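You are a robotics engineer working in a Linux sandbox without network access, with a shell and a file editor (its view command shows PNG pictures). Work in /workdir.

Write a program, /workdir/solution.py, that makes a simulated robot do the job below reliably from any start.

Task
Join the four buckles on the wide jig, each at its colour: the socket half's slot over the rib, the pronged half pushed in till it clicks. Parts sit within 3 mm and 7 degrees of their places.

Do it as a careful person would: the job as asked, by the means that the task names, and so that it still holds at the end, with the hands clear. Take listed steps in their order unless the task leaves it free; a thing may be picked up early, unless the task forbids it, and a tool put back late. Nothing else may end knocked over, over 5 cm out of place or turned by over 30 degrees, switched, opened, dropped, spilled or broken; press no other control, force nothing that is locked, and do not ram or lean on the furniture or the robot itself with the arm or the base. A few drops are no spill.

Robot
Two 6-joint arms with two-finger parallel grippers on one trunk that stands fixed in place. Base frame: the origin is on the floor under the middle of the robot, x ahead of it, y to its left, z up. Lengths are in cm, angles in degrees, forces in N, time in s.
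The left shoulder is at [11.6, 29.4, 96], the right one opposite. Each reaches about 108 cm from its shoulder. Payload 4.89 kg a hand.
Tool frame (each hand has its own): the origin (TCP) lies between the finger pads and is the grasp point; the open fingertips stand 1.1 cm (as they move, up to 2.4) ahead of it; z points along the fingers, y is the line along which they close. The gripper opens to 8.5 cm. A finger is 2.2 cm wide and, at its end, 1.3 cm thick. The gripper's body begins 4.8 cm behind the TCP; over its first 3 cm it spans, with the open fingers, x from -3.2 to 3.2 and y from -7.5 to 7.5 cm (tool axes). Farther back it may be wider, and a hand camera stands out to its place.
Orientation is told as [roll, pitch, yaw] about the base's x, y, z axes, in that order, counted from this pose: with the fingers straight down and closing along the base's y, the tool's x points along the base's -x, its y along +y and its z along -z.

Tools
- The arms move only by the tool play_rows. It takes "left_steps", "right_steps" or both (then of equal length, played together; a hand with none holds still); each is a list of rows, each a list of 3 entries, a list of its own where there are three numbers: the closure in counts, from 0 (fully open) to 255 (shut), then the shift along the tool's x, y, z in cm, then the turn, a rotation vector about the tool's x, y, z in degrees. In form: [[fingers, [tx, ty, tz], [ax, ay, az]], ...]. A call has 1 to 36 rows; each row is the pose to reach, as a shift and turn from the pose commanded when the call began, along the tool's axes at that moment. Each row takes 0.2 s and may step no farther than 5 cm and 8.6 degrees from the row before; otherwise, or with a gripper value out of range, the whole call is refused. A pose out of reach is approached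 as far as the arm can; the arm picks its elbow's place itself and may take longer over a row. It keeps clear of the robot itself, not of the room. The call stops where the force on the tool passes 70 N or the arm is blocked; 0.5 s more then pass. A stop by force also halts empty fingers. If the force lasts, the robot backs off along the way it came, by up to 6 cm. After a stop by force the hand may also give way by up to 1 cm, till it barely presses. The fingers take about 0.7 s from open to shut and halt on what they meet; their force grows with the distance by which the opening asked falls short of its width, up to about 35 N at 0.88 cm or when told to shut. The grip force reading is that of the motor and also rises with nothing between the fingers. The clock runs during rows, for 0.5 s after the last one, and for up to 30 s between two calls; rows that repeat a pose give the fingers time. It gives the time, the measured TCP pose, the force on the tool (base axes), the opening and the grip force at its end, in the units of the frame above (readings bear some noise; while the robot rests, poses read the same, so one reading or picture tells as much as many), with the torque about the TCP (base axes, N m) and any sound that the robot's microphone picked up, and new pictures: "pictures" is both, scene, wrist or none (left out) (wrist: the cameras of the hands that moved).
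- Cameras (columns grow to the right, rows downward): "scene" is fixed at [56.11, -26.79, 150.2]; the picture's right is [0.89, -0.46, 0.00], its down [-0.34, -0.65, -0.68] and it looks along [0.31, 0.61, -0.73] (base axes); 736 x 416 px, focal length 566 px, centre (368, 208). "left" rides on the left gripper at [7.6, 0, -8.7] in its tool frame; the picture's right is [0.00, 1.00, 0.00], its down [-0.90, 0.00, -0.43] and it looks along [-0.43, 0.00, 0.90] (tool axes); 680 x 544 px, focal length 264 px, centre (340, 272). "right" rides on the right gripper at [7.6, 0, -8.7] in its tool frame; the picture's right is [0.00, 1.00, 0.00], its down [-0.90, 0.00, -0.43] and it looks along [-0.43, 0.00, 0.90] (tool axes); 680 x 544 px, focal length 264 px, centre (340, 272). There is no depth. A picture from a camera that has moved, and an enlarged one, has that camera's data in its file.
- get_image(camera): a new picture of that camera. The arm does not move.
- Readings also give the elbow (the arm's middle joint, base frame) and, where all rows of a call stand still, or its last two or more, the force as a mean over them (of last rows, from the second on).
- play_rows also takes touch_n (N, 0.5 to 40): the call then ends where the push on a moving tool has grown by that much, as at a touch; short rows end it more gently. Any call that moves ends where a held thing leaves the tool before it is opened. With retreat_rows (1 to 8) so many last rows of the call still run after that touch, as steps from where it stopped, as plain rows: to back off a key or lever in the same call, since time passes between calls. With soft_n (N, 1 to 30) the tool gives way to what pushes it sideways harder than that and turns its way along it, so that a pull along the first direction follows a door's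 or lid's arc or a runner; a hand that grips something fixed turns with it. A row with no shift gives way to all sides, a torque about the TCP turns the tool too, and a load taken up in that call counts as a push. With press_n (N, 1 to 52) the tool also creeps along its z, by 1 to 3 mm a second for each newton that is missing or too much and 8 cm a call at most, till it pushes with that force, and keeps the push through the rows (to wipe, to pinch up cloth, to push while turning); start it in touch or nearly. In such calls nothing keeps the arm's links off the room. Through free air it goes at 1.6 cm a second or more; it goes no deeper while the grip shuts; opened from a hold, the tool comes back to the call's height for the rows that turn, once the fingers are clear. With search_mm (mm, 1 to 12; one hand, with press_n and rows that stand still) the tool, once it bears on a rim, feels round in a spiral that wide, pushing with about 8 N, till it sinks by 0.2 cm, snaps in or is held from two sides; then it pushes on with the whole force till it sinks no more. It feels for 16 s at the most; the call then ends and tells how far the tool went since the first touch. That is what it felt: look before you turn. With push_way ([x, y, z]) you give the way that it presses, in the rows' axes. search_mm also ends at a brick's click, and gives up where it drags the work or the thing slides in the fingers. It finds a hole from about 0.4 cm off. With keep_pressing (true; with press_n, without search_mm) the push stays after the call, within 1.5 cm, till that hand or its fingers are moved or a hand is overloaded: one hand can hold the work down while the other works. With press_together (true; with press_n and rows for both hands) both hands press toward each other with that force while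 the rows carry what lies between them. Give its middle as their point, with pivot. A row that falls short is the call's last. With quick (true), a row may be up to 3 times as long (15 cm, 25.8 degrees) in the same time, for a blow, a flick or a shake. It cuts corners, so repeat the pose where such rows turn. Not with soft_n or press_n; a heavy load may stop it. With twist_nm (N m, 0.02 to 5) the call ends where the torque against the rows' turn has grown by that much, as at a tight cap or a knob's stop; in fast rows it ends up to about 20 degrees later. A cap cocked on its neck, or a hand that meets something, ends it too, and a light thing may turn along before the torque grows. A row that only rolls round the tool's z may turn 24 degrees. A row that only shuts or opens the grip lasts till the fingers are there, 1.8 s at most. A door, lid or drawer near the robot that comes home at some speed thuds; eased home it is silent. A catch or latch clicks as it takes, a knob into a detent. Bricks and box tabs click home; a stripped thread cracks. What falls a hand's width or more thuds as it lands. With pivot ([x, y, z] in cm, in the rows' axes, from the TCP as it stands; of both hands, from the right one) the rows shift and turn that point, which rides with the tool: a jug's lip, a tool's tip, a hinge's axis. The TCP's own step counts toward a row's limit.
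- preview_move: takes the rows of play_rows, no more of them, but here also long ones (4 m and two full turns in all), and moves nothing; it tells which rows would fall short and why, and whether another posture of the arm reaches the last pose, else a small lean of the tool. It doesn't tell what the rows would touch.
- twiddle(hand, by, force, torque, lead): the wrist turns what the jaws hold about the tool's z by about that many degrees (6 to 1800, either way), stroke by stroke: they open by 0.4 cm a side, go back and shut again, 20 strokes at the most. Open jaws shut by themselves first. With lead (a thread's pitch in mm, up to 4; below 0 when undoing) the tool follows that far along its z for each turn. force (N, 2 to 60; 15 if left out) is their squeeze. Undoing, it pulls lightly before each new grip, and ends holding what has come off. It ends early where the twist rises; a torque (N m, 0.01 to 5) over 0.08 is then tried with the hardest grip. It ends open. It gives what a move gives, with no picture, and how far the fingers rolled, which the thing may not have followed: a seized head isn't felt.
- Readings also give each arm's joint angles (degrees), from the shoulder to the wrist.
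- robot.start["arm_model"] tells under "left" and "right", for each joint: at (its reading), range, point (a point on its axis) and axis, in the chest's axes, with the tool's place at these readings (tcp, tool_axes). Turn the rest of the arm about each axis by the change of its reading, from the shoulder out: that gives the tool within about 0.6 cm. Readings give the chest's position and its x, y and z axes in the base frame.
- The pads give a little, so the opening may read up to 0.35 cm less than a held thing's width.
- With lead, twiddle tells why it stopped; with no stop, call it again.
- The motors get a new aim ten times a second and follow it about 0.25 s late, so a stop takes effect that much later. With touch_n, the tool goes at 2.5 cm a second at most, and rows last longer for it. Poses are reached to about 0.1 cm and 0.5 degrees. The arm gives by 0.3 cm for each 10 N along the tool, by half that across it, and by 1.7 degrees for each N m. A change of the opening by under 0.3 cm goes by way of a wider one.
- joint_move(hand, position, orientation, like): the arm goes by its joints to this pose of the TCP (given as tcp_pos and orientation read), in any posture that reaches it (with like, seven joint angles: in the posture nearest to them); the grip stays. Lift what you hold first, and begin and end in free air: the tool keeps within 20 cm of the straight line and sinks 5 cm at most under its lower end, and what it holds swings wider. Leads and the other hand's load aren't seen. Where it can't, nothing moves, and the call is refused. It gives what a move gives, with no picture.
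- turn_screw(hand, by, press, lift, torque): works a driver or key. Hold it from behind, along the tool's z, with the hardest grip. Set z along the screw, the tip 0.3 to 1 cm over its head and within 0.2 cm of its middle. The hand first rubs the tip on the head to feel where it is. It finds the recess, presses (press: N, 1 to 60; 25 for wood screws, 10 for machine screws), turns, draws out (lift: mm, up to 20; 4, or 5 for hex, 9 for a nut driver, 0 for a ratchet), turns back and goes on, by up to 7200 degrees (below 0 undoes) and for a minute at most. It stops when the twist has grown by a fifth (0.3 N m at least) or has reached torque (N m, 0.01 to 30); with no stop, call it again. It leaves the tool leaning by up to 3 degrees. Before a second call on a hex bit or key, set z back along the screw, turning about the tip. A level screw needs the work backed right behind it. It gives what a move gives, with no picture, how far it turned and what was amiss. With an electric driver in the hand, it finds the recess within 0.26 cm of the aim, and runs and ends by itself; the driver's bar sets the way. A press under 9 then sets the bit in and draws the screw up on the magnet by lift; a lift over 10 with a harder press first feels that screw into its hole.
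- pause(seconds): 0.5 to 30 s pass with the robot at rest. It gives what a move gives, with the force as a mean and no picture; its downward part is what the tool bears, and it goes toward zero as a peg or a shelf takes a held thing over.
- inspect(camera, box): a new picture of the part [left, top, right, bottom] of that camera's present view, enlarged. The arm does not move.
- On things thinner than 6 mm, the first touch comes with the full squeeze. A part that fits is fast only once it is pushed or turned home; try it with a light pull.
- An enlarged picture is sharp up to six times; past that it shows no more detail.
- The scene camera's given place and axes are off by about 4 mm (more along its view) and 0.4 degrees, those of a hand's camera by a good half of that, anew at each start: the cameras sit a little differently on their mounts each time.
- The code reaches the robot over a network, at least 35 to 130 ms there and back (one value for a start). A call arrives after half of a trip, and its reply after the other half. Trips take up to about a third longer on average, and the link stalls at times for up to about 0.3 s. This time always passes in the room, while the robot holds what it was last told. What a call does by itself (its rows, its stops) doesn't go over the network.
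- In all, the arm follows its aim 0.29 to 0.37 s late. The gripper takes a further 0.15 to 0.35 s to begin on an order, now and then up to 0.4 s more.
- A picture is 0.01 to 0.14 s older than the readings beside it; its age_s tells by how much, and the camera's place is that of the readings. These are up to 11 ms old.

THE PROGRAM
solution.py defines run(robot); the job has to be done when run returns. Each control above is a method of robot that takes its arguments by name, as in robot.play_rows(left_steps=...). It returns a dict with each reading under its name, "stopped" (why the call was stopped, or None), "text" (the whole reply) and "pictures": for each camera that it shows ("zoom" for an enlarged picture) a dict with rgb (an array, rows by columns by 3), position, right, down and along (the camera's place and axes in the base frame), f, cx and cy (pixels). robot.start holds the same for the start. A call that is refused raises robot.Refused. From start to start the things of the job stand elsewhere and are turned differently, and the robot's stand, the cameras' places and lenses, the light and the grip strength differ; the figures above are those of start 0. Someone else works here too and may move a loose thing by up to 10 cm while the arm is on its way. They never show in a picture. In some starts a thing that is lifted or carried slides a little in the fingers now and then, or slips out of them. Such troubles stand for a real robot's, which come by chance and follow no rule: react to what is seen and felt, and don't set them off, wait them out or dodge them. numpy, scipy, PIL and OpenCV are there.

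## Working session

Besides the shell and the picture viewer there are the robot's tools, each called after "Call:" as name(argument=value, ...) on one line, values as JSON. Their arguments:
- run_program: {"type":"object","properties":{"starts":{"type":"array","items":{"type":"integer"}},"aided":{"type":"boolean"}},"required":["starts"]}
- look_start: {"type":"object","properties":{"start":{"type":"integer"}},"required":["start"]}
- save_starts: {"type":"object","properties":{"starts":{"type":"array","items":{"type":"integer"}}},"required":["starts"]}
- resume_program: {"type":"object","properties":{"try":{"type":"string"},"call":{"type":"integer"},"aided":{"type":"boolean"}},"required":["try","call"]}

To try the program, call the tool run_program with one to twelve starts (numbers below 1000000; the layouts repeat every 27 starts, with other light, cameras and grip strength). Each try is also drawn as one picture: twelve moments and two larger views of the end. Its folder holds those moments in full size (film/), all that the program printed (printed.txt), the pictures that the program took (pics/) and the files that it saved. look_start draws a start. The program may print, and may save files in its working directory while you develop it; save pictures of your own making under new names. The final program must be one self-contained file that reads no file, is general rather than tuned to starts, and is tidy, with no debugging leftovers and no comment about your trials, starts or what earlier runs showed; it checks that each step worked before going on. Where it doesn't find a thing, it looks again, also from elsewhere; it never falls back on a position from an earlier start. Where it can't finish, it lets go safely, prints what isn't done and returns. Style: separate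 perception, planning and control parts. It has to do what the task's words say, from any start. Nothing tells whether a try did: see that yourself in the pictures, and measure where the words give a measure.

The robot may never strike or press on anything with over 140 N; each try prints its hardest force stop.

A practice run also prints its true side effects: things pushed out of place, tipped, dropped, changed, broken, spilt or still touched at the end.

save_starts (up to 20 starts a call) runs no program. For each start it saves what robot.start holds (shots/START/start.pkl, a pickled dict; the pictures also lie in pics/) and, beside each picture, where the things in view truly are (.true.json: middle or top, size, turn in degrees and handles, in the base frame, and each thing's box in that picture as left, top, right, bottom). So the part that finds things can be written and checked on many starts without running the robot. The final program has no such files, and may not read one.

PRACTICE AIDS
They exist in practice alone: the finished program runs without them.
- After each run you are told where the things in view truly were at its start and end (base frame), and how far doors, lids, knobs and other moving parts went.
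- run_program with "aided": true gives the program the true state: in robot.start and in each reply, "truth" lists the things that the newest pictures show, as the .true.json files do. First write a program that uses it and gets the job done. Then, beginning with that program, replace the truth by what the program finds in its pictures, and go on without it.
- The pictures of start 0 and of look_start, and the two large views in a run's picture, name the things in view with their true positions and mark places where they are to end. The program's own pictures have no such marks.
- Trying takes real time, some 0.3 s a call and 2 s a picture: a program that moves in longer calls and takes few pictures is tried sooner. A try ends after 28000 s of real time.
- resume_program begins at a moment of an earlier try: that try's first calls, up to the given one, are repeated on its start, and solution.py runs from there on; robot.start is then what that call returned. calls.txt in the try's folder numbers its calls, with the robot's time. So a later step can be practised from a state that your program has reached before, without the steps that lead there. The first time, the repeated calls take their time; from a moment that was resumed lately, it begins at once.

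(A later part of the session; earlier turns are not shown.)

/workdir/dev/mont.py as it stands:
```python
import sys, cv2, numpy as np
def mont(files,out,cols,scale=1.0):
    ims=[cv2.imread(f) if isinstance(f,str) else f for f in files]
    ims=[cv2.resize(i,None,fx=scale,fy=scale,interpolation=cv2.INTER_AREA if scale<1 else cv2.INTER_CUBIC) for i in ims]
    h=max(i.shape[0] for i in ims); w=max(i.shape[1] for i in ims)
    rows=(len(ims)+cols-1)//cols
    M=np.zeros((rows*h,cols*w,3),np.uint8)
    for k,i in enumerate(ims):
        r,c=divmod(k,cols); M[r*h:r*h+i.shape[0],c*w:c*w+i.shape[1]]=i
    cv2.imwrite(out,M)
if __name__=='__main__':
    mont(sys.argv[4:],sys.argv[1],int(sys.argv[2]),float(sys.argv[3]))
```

View /workdir/dev/m1.png

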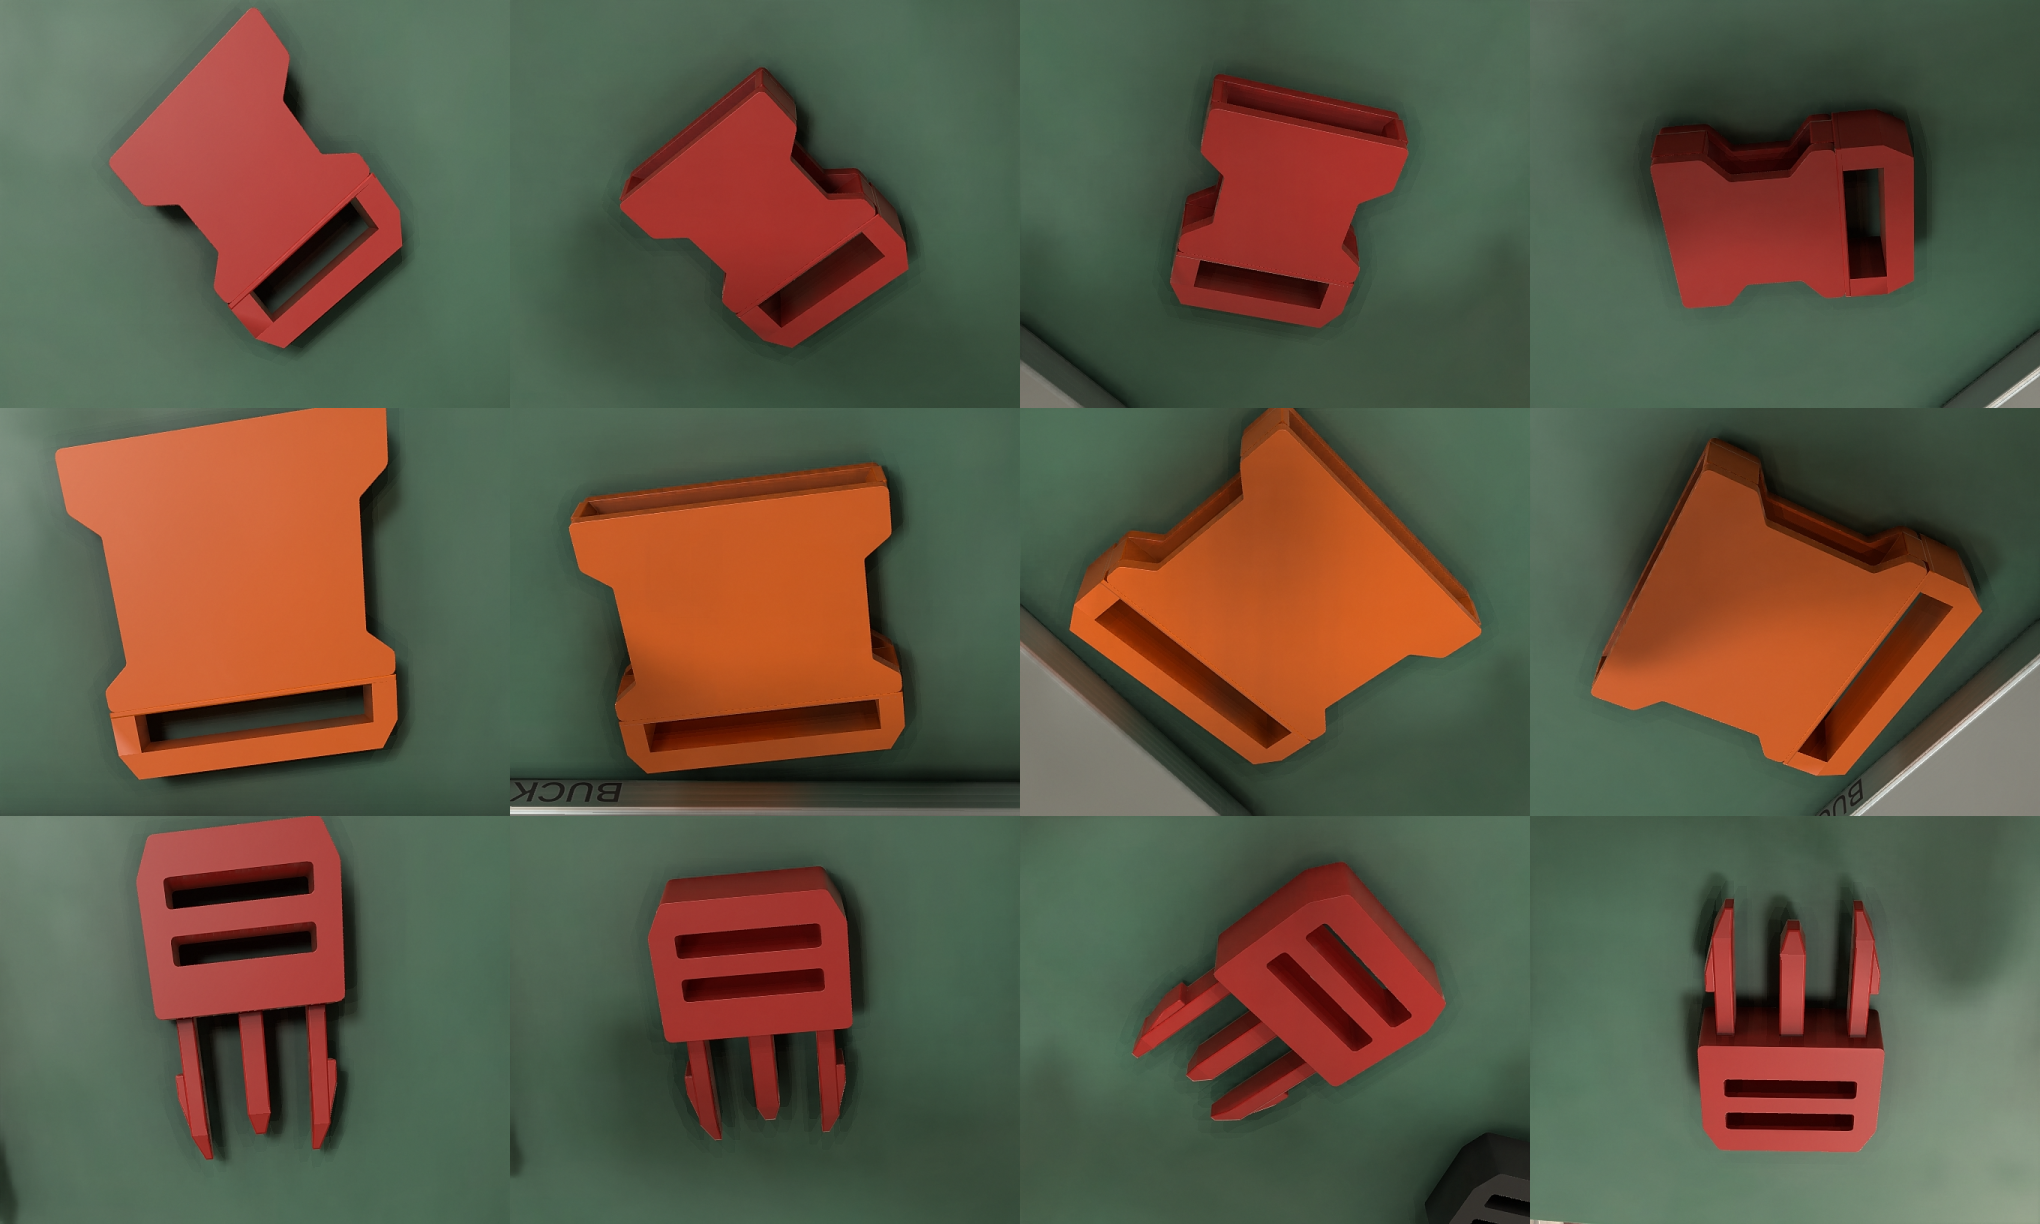

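```bash
cd /workdir; cat > dev/base.py <<'E'
import numpy as np, cv2, pickle, json, time
from scipy.spatial.transform import Rotation as Rot
R0=np.diag([-1.,1.,-1.])
def rot(o): return Rot.from_euler('xyz',o,degrees=True).as_matrix()@R0
def euler(R): return Rot.from_matrix(R@R0.T).as_euler('xyz',degrees=True)
def tool(yaw,tilt): return rot([0,-tilt,yaw])
def ik(hand,p,R):
    s=1 if hand=='left' else -1
    B=np.array([6,42*s,96.]); W=p-24.2*R[:,2]-B
    h=np.arctan2(W[1],W[0])+s*np.arcsin(13.4/np.hypot(W[0],W[1]))
    u=np.array([np.cos(h),np.sin(h),0]); a=np.array([-u[1],u[0],0])
    n=-np.cross(a,R[:,2]); n/=np.linalg.norm(n)
    P=W-10*n; d=np.hypot(P@u,P[2])
    q7=np.degrees(np.arctan2(n@R[:,1],-n@R[:,0]))
    w1=B+P+s*12.7*a
    return d,q7,w1
class Arm:
    def __init__(s,robot,hand):
        s.r=robot; s.h=hand; s.take(robot.start); s.g=0
    def take(s,r):
        s.last=r; s.p=np.array(r[s.h+'_tcp_pos']); s.R=rot(r[s.h+'_orientation'])
    def rows(s,way,step=4.0,turn=7.0):
        out=[]; p,R=s.p,s.R
        for (q,Q,g) in way:
            rv=Rot.from_matrix(R.T@Q).as_rotvec()
            n=max(1,int(np.ceil(max(np.linalg.norm(q-p)/step,np.degrees(np.linalg.norm(rv))/turn))))
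            for k in range(1,n+1):
                pk=p+(q-p)*k/n; Rk=R@Rot.from_rotvec(rv*k/n).as_matrix()
                out.append([int(g),list(map(float,s.R.T@(pk-s.p))),list(map(float,Rot.from_matrix(s.R.T@Rk).as_rotvec(degrees=True)))])
            p,R=q,Q
        return out
    def go(s,p=None,R=None,g=None,step=4.0,turn=7.0,hold=0,**kw):
        p=s.p if p is None else np.array(p,float); R=s.R if R is None else R; g=s.g if g is None else g
        d,q7,w1=ik(s.h,p,R)
        if d>81.3 or abs(q7)>172 or (s.h=='left' and w1[1]>53): print('SKIP',p,euler(R),d,q7,w1); return None
        rows=s.rows([(p,R,g)]+[(p,R,g)]*hold,step,turn)
        kw.setdefault('pictures','none')
        r=s.r.play_rows(**{s.h+'_steps':rows},**kw)
        s.take(r); s.g=g; s.aim=p
        if r['stopped']: print('STOP',r['stopped'])
        return r
    def show(s,tag=''):
        r=s.last;h=s.h
        print(tag,'t',r['time'],'pos',r[h+'_tcp_pos'],'aim',np.round(s.aim,2),'ori',r[h+'_orientation'],'F',r[h+'_ft_force'],'M',r[h+'_moment'],'op',r[h+'_opening'],'gf',r[h+'_grip_force'],'stop',r['stopped'],{k:v for k,v in r.items() if 'sound' in k})
SAVED={}
def keep(name,pic,**kw):
    SAVED[name]=dict(pic,**kw)
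    pickle.dump(SAVED,open('saved.pkl','wb'))
    cv2.imwrite(name+'.png',pic['rgb'][...,::-1])
def proj(pic,P):
    d=np.asarray(P,float)-pic['position']; z=d@pic['along']
    return np.stack([pic['cx']+pic['f']*(d@pic['right'])/z, pic['cy']+pic['f']*(d@pic['down'])/z],-1)
def handcam(p,R,f=263.7):
    return dict(position=p+R@[7.6,0,-8.7],right=R@[0,1,0],down=R@[-.9024,0,-.431],along=R@[-.431,0,.9024],f=f,cx=340,cy=272)
def zoom(a,name,T,rad,**kw):
    c=handcam(a.p,a.R); u=proj(c,T); r=rad*c['f']/((np.array(T)-c['position'])@c['along'])
    r=min(max(r,46),270); w=r*1.25
    x=np.clip(u[0],w,680-w); y=np.clip(u[1],r,544-r)
    res=a.r.inspect(camera=a.h,box=[int(x-w),int(y-r),int(x+w),int(y+r)])
    keep(name,res['pictures']['zoom'],tcp=a.last[a.h+'_tcp_pos'],ori=a.last[a.h+'_orientation'],op=a.last[a.h+'_opening'],**kw)
    return res['pictures']['zoom']
def shot(a,name,**kw):
    res=a.r.get_image(camera=a.h)
    keep(name,res['pictures'][a.h],tcp=a.last[a.h+'_tcp_pos'],ori=a.last[a.h+'_orientation'],op=a.last[a.h+'_opening'],**kw)
E
cat > dev/e3.py <<'E'
def run(robot):
    a=Arm(robot,'right')
    b=Arm(robot,'left')
    a.go([62,-35,95])
    c45=np.sqrt(.5); T=lambda x,y,z: np.array([c45*(x+y),c45*(y-x),z])
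    parts=[t for t in robot.start['truth'] if 'buckle' in t['name']]
    for t in parts:
        c=np.array(t['centre']); nm=t['name'][7]+str(int(t['size'][0]*10)); y0=t['yaw']+90
        views=[(0,0,1,80),(50,10,8,79),(125,0,6,79),(180,0,5,79)]
        for k,(dy,tilt,back,z) in enumerate(views):
            yaw=min(y0+dy,145)
            R=tool(yaw,tilt)
            fw=np.array([np.cos(np.radians(yaw)),np.sin(np.radians(yaw)),0])
            p=c-fw*back-R@[7.6,0,-8.7]; p[2]=z
            if a.go(p,R,hold=1): zoom(a,f'{nm}_{k}',c,4.3,part=t)
        a.go(a.p+[0,0,4],tool(30,0))
    a.go(T(80,28,86),tool(-45,0))
    for k,y in enumerate([18.5,25.5,32,37.5]):
        if a.go(T(93,y,79),tool(-45,20),hold=1): zoom(a,f'rib{k}_0',T(95.5,y,75),3.2)
    for k,y in enumerate([37.5,32,25.5,18.5]):
        if a.go(T(96,y-3,79),tool(45,15),hold=1): zoom(a,f'rib{3-k}_1',T(95.5,y,75),3.2)
    for k,y in enumerate([18.5,25.5,32,37.5]):
        if a.go(T(93,y,79),tool(135,-25),hold=1): zoom(a,f'rib{k}_2',T(95.5,y,75),3.2)
    for k,(p,o) in enumerate([(T(88,28,88),(135,-20)),(T(88,28,92),(45,0)),(T(88,28,88),(-45,0)),(T(80,28,100),(-45,0))]):
        if a.go(p,tool(*o),hold=1): a.show(); print(a.last['right_joint angles'],ik('right',a.p,a.R)); shot(a,f'jig{k}')
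    a.go(T(90,28,80),tool(-45,15)); a.show()
    p=a.p.copy()
    for d in [(0.05,0,0),(0.05,0,0),(0.05,0,0),(-0.05,0,0),(-0.05,0,0),(-0.05,0,0),(0,0.05,0),(0,0.05,0),(0,-0.05,0),(0,-0.05,0),(0,0,.05),(0,0,-.05),(0,0,-.05),(0,0,0),(0,0,0)]:
        a.go(a.p+d); a.show()
    for g in (60,120,180,255):
        a.go(g=g,hold=3); a.show(); shot(a,f'grip{g}')
E
cat dev/base.py dev/e3.py > solution.py
```

```text
(no output)
```

Call:
run_program(starts=[14], aided=true)

```text
start 14: the program ran to its end; ended at 185 s after 128 calls; force stops 0; side effects: none; picture: runs/006_start14/film.png
truly, at the start (base frame, cm): buckle socket half middle [71.3, -39.8, 74.6], turned -111.0 degrees; buckle socket half middle [82.9, -27.0, 74.6], turned -122.0 degrees; buckle socket half middle [65.4, -49.1, 74.6], turned -133.0 degrees; buckle socket half middle [78.2, -34.9, 74.6], turned -134.0 degrees; buckle prong half middle [70.8, -26.9, 74.6], turned -107.0 degrees; buckle prong half middle [56.7, -40.6, 74.6], turned -124.0 degrees; buckle prong half middle [90.9, -21.6, 74.6], turned -121.0 degrees; buckle prong half middle [65.4, -32.1, 74.6], turned -142.0 degrees; large lock plunger middle [42.2, -61.6, 76.1], turned -135.0 degrees; large lock plunger middle [36.9, -66.9, 76.1], turned -135.0 degrees; large lock shell middle [48.6, -68.0, 76.4], turned -135.0 degrees; large lock spring middle [40.0, -70.0, 75.7], turned -135.0 degrees; lock parts board middle [40.0, -70.0, 75.6], turned -135.0 degrees; large lock shell middle [43.3, -73.3, 76.4], turned -135.0 degrees; large lock plunger middle [31.6, -72.2, 76.1], turned -135.0 degrees; large lock spring middle [34.7, -75.3, 75.7], turned -135.0 degrees
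truly, at the end (base frame, cm): buckle socket half middle [71.3, -39.8, 74.6], turned -111.0 degrees; buckle socket half middle [82.9, -27.0, 74.6], turned -122.0 degrees; buckle socket half middle [65.4, -49.1, 74.6], turned -133.0 degrees; buckle socket half middle [78.2, -34.9, 74.6], turned -134.0 degrees; buckle prong half middle [70.8, -26.9, 74.6], turned -107.0 degrees; buckle prong half middle [56.7, -40.6, 74.6], turned -124.0 degrees; buckle prong half middle [90.9, -21.6, 74.6], turned -121.0 degrees; buckle prong half middle [65.4, -32.1, 74.6], turned -142.0 degrees; leaflet middle [100.6, -62.1, 87.3], turned -137.0 degrees; large lock shell middle [48.6, -68.0, 76.4], turned -135.0 degrees
 t 166.4 pos [83.7, -43.71, 79.96] aim [ 83.65 -43.71  79.96] ori [0.1, -14.7, -44.9] F [-0.5, 0.3, -0.3] M [-0.02, 0.03, -0.01] op 8.52 gf 0.1 stop None {}
 t 167.3 pos [83.62, -43.78, 79.95] aim [ 83.65 -43.71  79.96] ori [0.1, -14.7, -44.9] F [-0.1, -0.7, 0.9] M [-0.03, 0.01, 0.0] op 8.52 gf 0.2 stop None {}
 t 168.3 pos [83.62, -43.78, 79.96] aim [ 83.57 -43.78  79.95] ori [0.1, -14.7, -44.9] F [-0.4, -0.8, 0.5] M [0.02, -0.06, 0.02] op 8.52 gf 0.0 stop None {}
 t 169.2 pos [83.62, -43.78, 79.96] aim [ 83.62 -43.73  79.96] ori [0.1, -14.7, -44.9] F [0.2, 0.0, 0.1] M [-0.02, -0.01, 0.0] op 8.52 gf 0.1 stop None {}
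 t 170.1 pos [83.58, -43.68, 79.97] aim [ 83.62 -43.73  79.96] ori [0.1, -14.7, -44.9] F [-0.3, -0.1, -0.5] M [0.02, 0.0, 0.03] op 8.52 gf 0.1 stop None {}
 t 171.0 pos [83.63, -43.74, 79.98] aim [ 83.58 -43.73  79.97] ori [0.1, -14.7, -44.9] F [-0.2, 0.2, -0.4] M [-0.02, 0.01, 0.0] op 8.52 gf 0.0 stop None {}
 t 171.9 pos [83.63, -43.74, 79.97] aim [ 83.63 -43.79  79.98] ori [0.1, -14.7, -44.9] F [-1.0, 0.9, -0.2] M [0.02, 0.0, 0.0] op 8.52 gf 0.1 stop None {}
 t 172.8 pos [83.63, -43.74, 79.97] aim [ 83.63 -43.74  80.02] ori [0.1, -14.7, -44.9] F [-0.7, -0.3, 0.4] M [0.01, -0.01, 0.02] op 8.52 gf 0.0 stop None {}
 t 173.7 pos [83.63, -43.74, 79.97] aim [ 83.63 -43.74  79.92] ori [0.1, -14.7, -44.9] F [-0.4, -0.5, 0.2] M [0.0, -0.01, 0.0] op 8.52 gf 0.2 stop None {}
 t 174.6 pos [83.62, -43.74, 79.88] aim [ 83.63 -43.74  79.92] ori [0.1, -14.7, -44.9] F [0.1, 0.5, 0.7] M [0.01, 0.05, 0.02] op 8.52 gf 0.1 stop None {}
 t 175.5 pos [83.62, -43.74, 79.87] aim [ 83.62 -43.74  79.88] ori [0.1, -14.7, -44.9] F [-0.1, -0.5, -0.2] M [0.0, 0.02, 0.03] op 8.52 gf 0.1 stop None {}
 t 176.4 pos [83.62, -43.74, 79.87] aim [ 83.62 -43.74  79.87] ori [0.1, -14.7, -44.9] F [-0.2, -0.2, -0.3] M [-0.02, -0.02, 0.01] op 8.52 gf 0.1 stop None {}
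 t 178.6 pos [83.62, -43.73, 79.87] aim [ 83.62 -43.74  79.87] ori [-0.1, -15.2, -44.8] F [0.5, 0.4, -0.6] M [-0.06, 0.01, 0.05] op 6.53 gf 0.0 stop None {}
 t 180.7 pos [83.62, -43.73, 79.87] aim [ 83.62 -43.73  79.87] ori [-0.1, -15.2, -44.8] F [-0.7, -0.1, -0.4] M [0.01, 0.01, 0.03] op 4.55 gf 0.2 stop None {}
 t 183.0 pos [83.62, -43.73, 79.87] aim [ 83.62 -43.73  79.87] ori [-0.1, -15.2, -44.8] F [0.1, 0.2, 0.0] M [0.05, 0.02, 0.02] op 2.5 gf 0.0 stop None {}
 t 185.1 pos [83.62, -43.73, 79.87] aim [ 83.62 -43.73  79.87] ori [-0.1, -15.2, -44.8] F [0.8, -0.3, -0.1] M [0.03, -0.04, -0.01] op 0.0 gf 22.9 stop None {}
```

```bash
cd /workdir; head -c 3000 runs/006_start14/printed.txt | cut -c1-200; cd runs/006_start14; ls *.png | tr '\n' ' '; python3 ../../dev/mont.py ../../dev/m1.png 4 0.7 rib0_0.png rib3_0.png rib0_1.png rib3_1.png rib0_2.png rib3_2.png jig0.png jig1.png jig2.png jig3.png grip120.png grip255.png
```

```text
SKIP [ 96.55730418 -24.99925129  80.        ] [  0.   0. -31.] 81.57289261394074 33.27035120147992 [ 87.06826103 -38.0854295  104.2       ]
 t 151.2 pos [81.96, -42.46, 88.01] aim [ 82.02 -42.43  88.  ] ori [-0.2, 20.7, 135.0] F [0.0, 0.2, 0.3] M [0.02, 0.0, -0.04] op 8.52 gf 0.1 stop None {}
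[-6.5, 38.5, 0.0, 84.8, 139.8, 102.5, -143.3] (np.float64(60.356479543292394), np.float64(-143.373700307774), array([ 64.89229367, -48.00472678, 107.79133688]))
 t 155.1 pos [82.03, -42.38, 91.96] aim [ 82.02 -42.43  92.  ] ori [0.6, 0.2, 45.1] F [-0.3, -1.1, 0.6] M [0.0, 0.01, -0.01] op 8.52 gf 0.0 stop None {}
[-10.5, 40.8, 0.0, 67.0, 107.1, 89.8, -55.6] (np.float64(68.16678184879393), np.float64(-55.593577337772324), array([ 70.12391582, -53.16546708, 116.26464687]))
 t 158.8 pos [81.99, -42.49, 88.05] aim [ 82.02 -42.43  88.  ] ori [0.0, -0.1, -45.4] F [-0.5, 0.0, -0.2] M [0.0, -0.01, 0.01] op 8.52 gf 0.1 stop None {}
[-10.5, 42.3, 0.0, 70.4, 112.9, 90.1, 34.9] (np.float64(66.77434514495026), np.float64(34.892639833237496), array([ 69.81205073, -53.12335834, 112.23564752]))
 t 160.7 pos [76.2, -36.84, 100.03] aim [ 76.37 -36.77 100.  ] ori [0.1, -0.1, -44.8] F [0.4, 0.2, -0.6] M [0.0, -0.02, 0.0] op 8.52 gf 0.0 stop None {}
[-6.8, 29.4, 0.0, 73.6, 103.2, 90.0, 38.1] (np.float64(65.43272480878792), np.float64(38.02348744522702), array([ 64.711611  , -48.27153353, 124.20542638]))
 t 162.8 pos [83.57, -43.66, 80.05] aim [ 83.44 -43.84  80.  ] ori [0.0, -14.6, -44.9] F [-0.2, 0.4, -1.3] M [-0.01, 0.02, -0.01] op 8.52 gf 0.0 stop None {}
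 t 163.7 pos [83.58, -43.67, 80.06] aim [ 83.62 -43.66  80.05] ori [0.1, -14.7, -44.9] F [0.1, -0.3, -0.4] M [-0.02, 0.0, 0.02] op 8.52 gf 0.1 stop None {}
 t 164.6 pos [83.7, -43.72, 79.96] aim [ 83.63 -43.67  80.06] ori [0.1, -14.7, -44.9] F [0.1, -0.2, -0.3] M [0.03, -0.03, -0.02] op 8.52 gf 0.1 stop None {}
 t 165.5 pos [83.7, -43.71, 79.96] aim [ 83.75 -43.72  79.96] ori [0.1, -14.7, -44.9] F [0.2, -0.4, 0.1] M [0.01, -0.04, 0.02] op 8.52 gf 0.0 stop None {}
 t 166.4 pos [83.7, -43.71, 79.96] aim [ 83.65 -43.71  79.96] ori [0.1, -14.7, -44.9] F [-0.5, 0.3, -0.3] M [-0.02, 0.03, -0.01] op 8.52 gf 0.1 stop None {}
 t 167.3 pos [83.62, -43.78, 79.95] aim [ 83.65 -43.71  79.96] ori [0.1, -14.7, -44.9] F [-0.1, -0.7, 0.9] M [-0.03, 0.01, 0.0] op 8.52 gf 0.2 stop None {}
 t 168.3 pos [83.62, -43.78, 79.96] aim [ 83.57 -43.78  79.95] ori [0.1, -14.7, -44.9] F [-0.4, -0.8, 0.5] M [0.02, -0.06, 0.02] op 8.52 gf 0.0 stop None {}
 t 169.2 pos [83.62, -43.78, 79.96] aim [ 83.62 -43.73  79.96] ori [0.1, -14.7, -44.9] F [0.2, 0.0, 0.1] M [-0.02, -0.01, 0.0] op 8.52 gf 0.1 stop None {}
 t 170.1 pos [83.58, -43.68, 79.97] aim [ 83.62 -43.73  79.96] ori [0.1, -14.7, -44.9] F [-0.3, -0.1, -0.5] M [0.02, 0.0, 0.03] op 8.52 gf 0.1 stop None {}
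 t 171.0 pos [83.63, -43.74, 79.98] aim [ 83.58 -43.73  79.97] ori [0.1, -14.7, -44.9] F [-0.2, 0.2, -0.4] M [-0.02, 0.01, 0.0] op 8.52 gf 0.0 stop None {}
 t 171.9 pos [83.63, -43.74, 79.97] aim [ 83
film.png grip120.png grip180.png grip255.png grip60.png jig0.png jig1.png jig2.png jig3.png p34_0.png p34_1.png p34_2.png p34_3.png p39_0.png p39_1.png p39_2.png p39_3.png p47_1.png p47_2.png p47_3.png p54_0.png p54_1.png p54_2.png p54_3.png rib0_0.png rib0_1.png rib0_2.png rib1_0.png rib1_1.png rib1_2.png rib2_0.png rib2_1.png rib2_2.png rib3_0.png rib3_1.png rib3_2.png s34_0.png s34_1.png s34_2.png s34_3.png s39_0.png s39_1.png s39_2.png s39_3.png s47_0.png s47_1.png s47_2.png s47_3.png s54_0.png s54_1.png s54_2.png s54_3.png 
```

View /workdir/dev/m1.png

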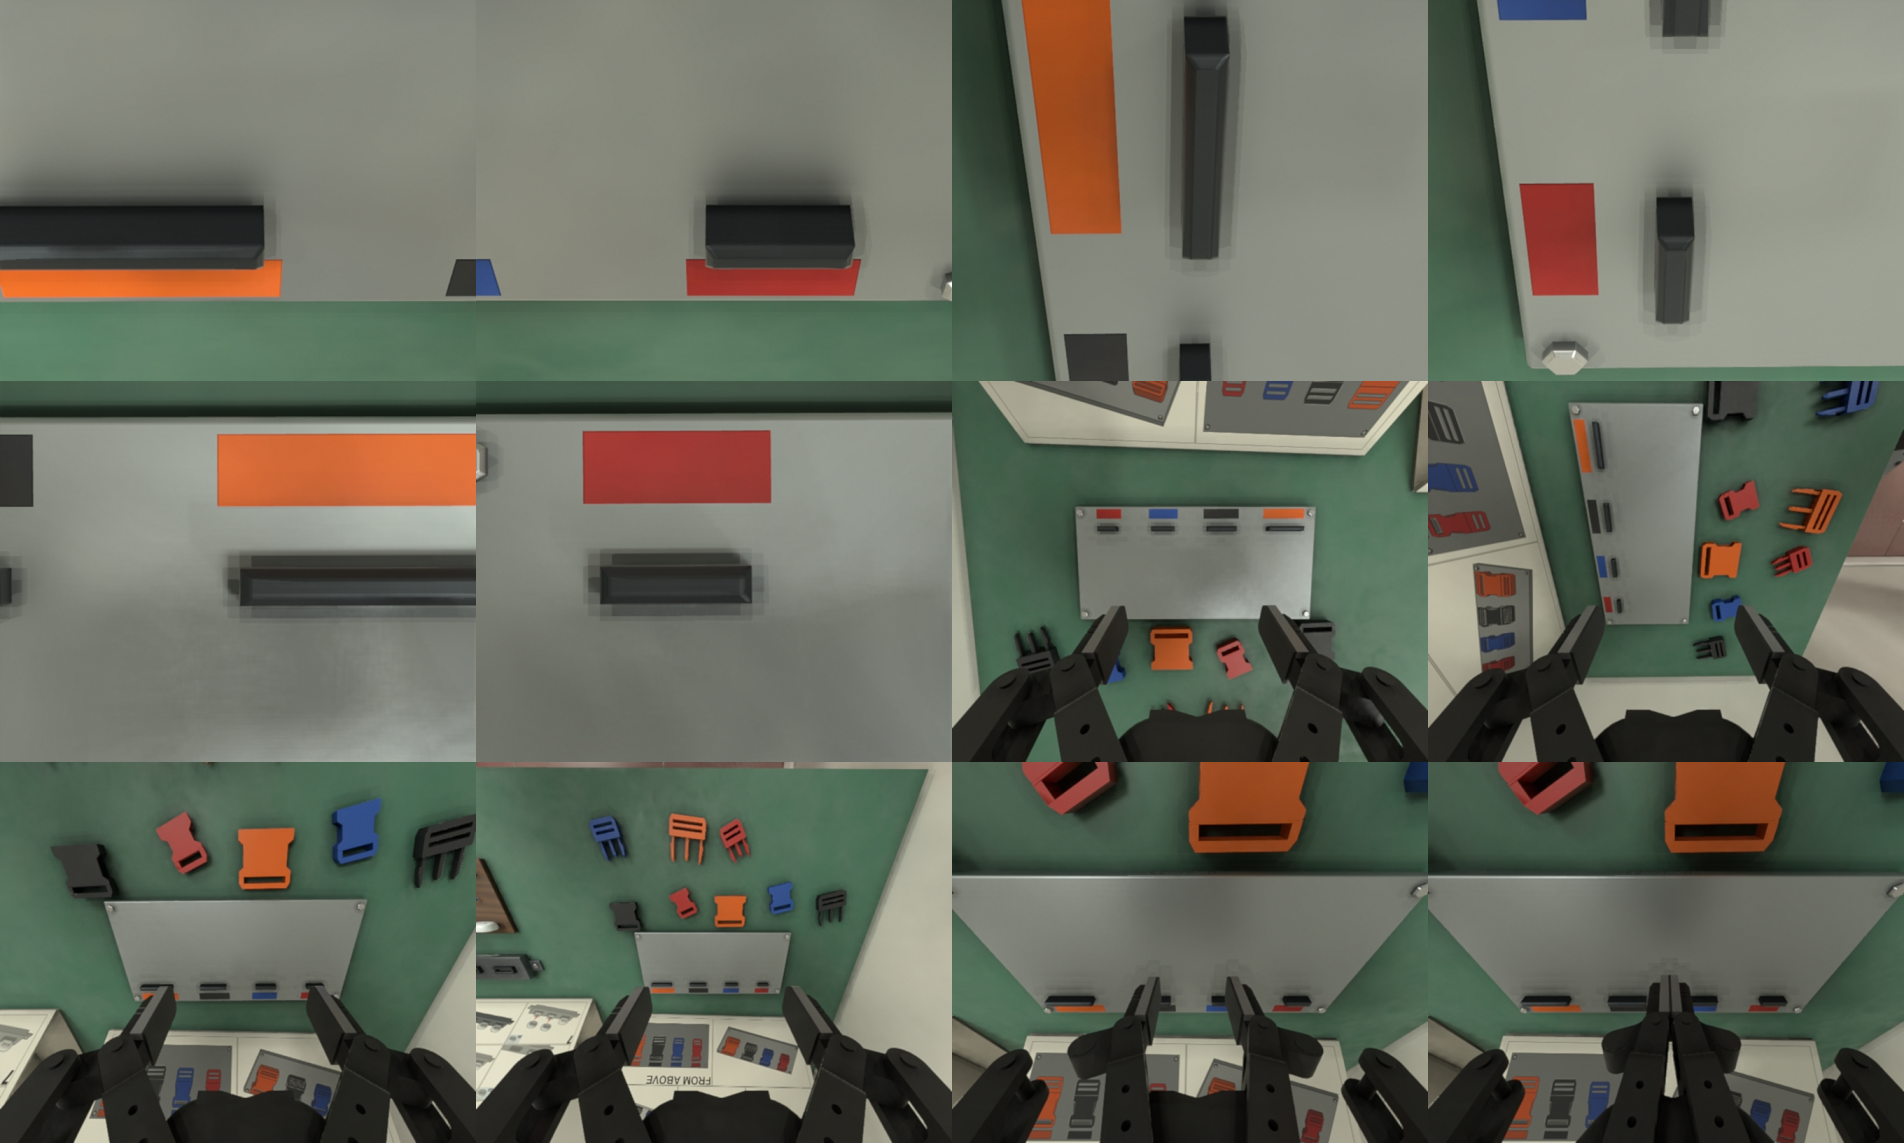

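```bash
cd /workdir; cat > dev/rect.py <<'E'
import sys; sys.path.insert(0,'/workdir/dev')
from base import *
from mont import mont
def rect(pic,c,yaw,z,hw,hh,s=70,grid=0.5,gain=1.0):
    a=np.radians(yaw); X=np.array([np.cos(a),np.sin(a),0]); Y=np.array([-np.sin(a),np.cos(a),0])
    xs=np.arange(-hw*s,hw*s)/s; ys=-np.arange(-hh*s,hh*s)/s
    P=np.array([c[0],c[1],z])+xs[None,:,None]*X+ys[:,None,None]*Y
    u=proj(pic,P).astype(np.float32)-0.5
    im=cv2.remap(np.ascontiguousarray(pic['rgb'][...,::-1]),u[...,0],u[...,1],cv2.INTER_CUBIC)
    im=np.clip(im*gain,0,255).astype(np.uint8)
    o=im.copy()
    for g in np.arange(-20,20,grid):
        col=(255,255,255) if abs(g-round(g))<1e-6 else (170,170,170)
        cv2.line(o,(int((g+hw)*s),0),(int((g+hw)*s),5000),col,1); cv2.line(o,(0,int((hh-g)*s)),(5000,int((hh-g)*s)),col,1)
    im=cv2.addWeighted(im,.75,o,.25,0)
    for g in range(-int(hw),int(hw)+1): cv2.putText(im,str(g),(int((g+hw)*s)+2,12),0,.4,(255,255,255))
    for g in range(-int(hh),int(hh)+1): cv2.putText(im,str(g),(2,int((hh-g)*s)-2),0,.4,(255,255,255))
    return im
if __name__=='__main__':
    S=pickle.load(open('/workdir/runs/006_start14/saved.pkl','rb'))
    ims=[]
    for n in ['s34_0','s39_0','s47_0','s54_0','p34_0','p39_0','p47_3','p54_0']:
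        t=S[n]['part']; ims.append(rect(S[n],t['centre'],t['yaw']+90,75.2,3.5,3.1,gain=2 if '47' in n else 1))
    mont(ims,'/workdir/dev/m1.png',4)
    c=np.sqrt(.5); C=[c*(90+27),c*(27-90)]
    mont([rect(S['jig0'],C,-45+90,75.0,16,9,s=55,grid=1)],'/workdir/dev/m2.png',1)
E
python3 dev/rect.py
```

```text
(no output)
```

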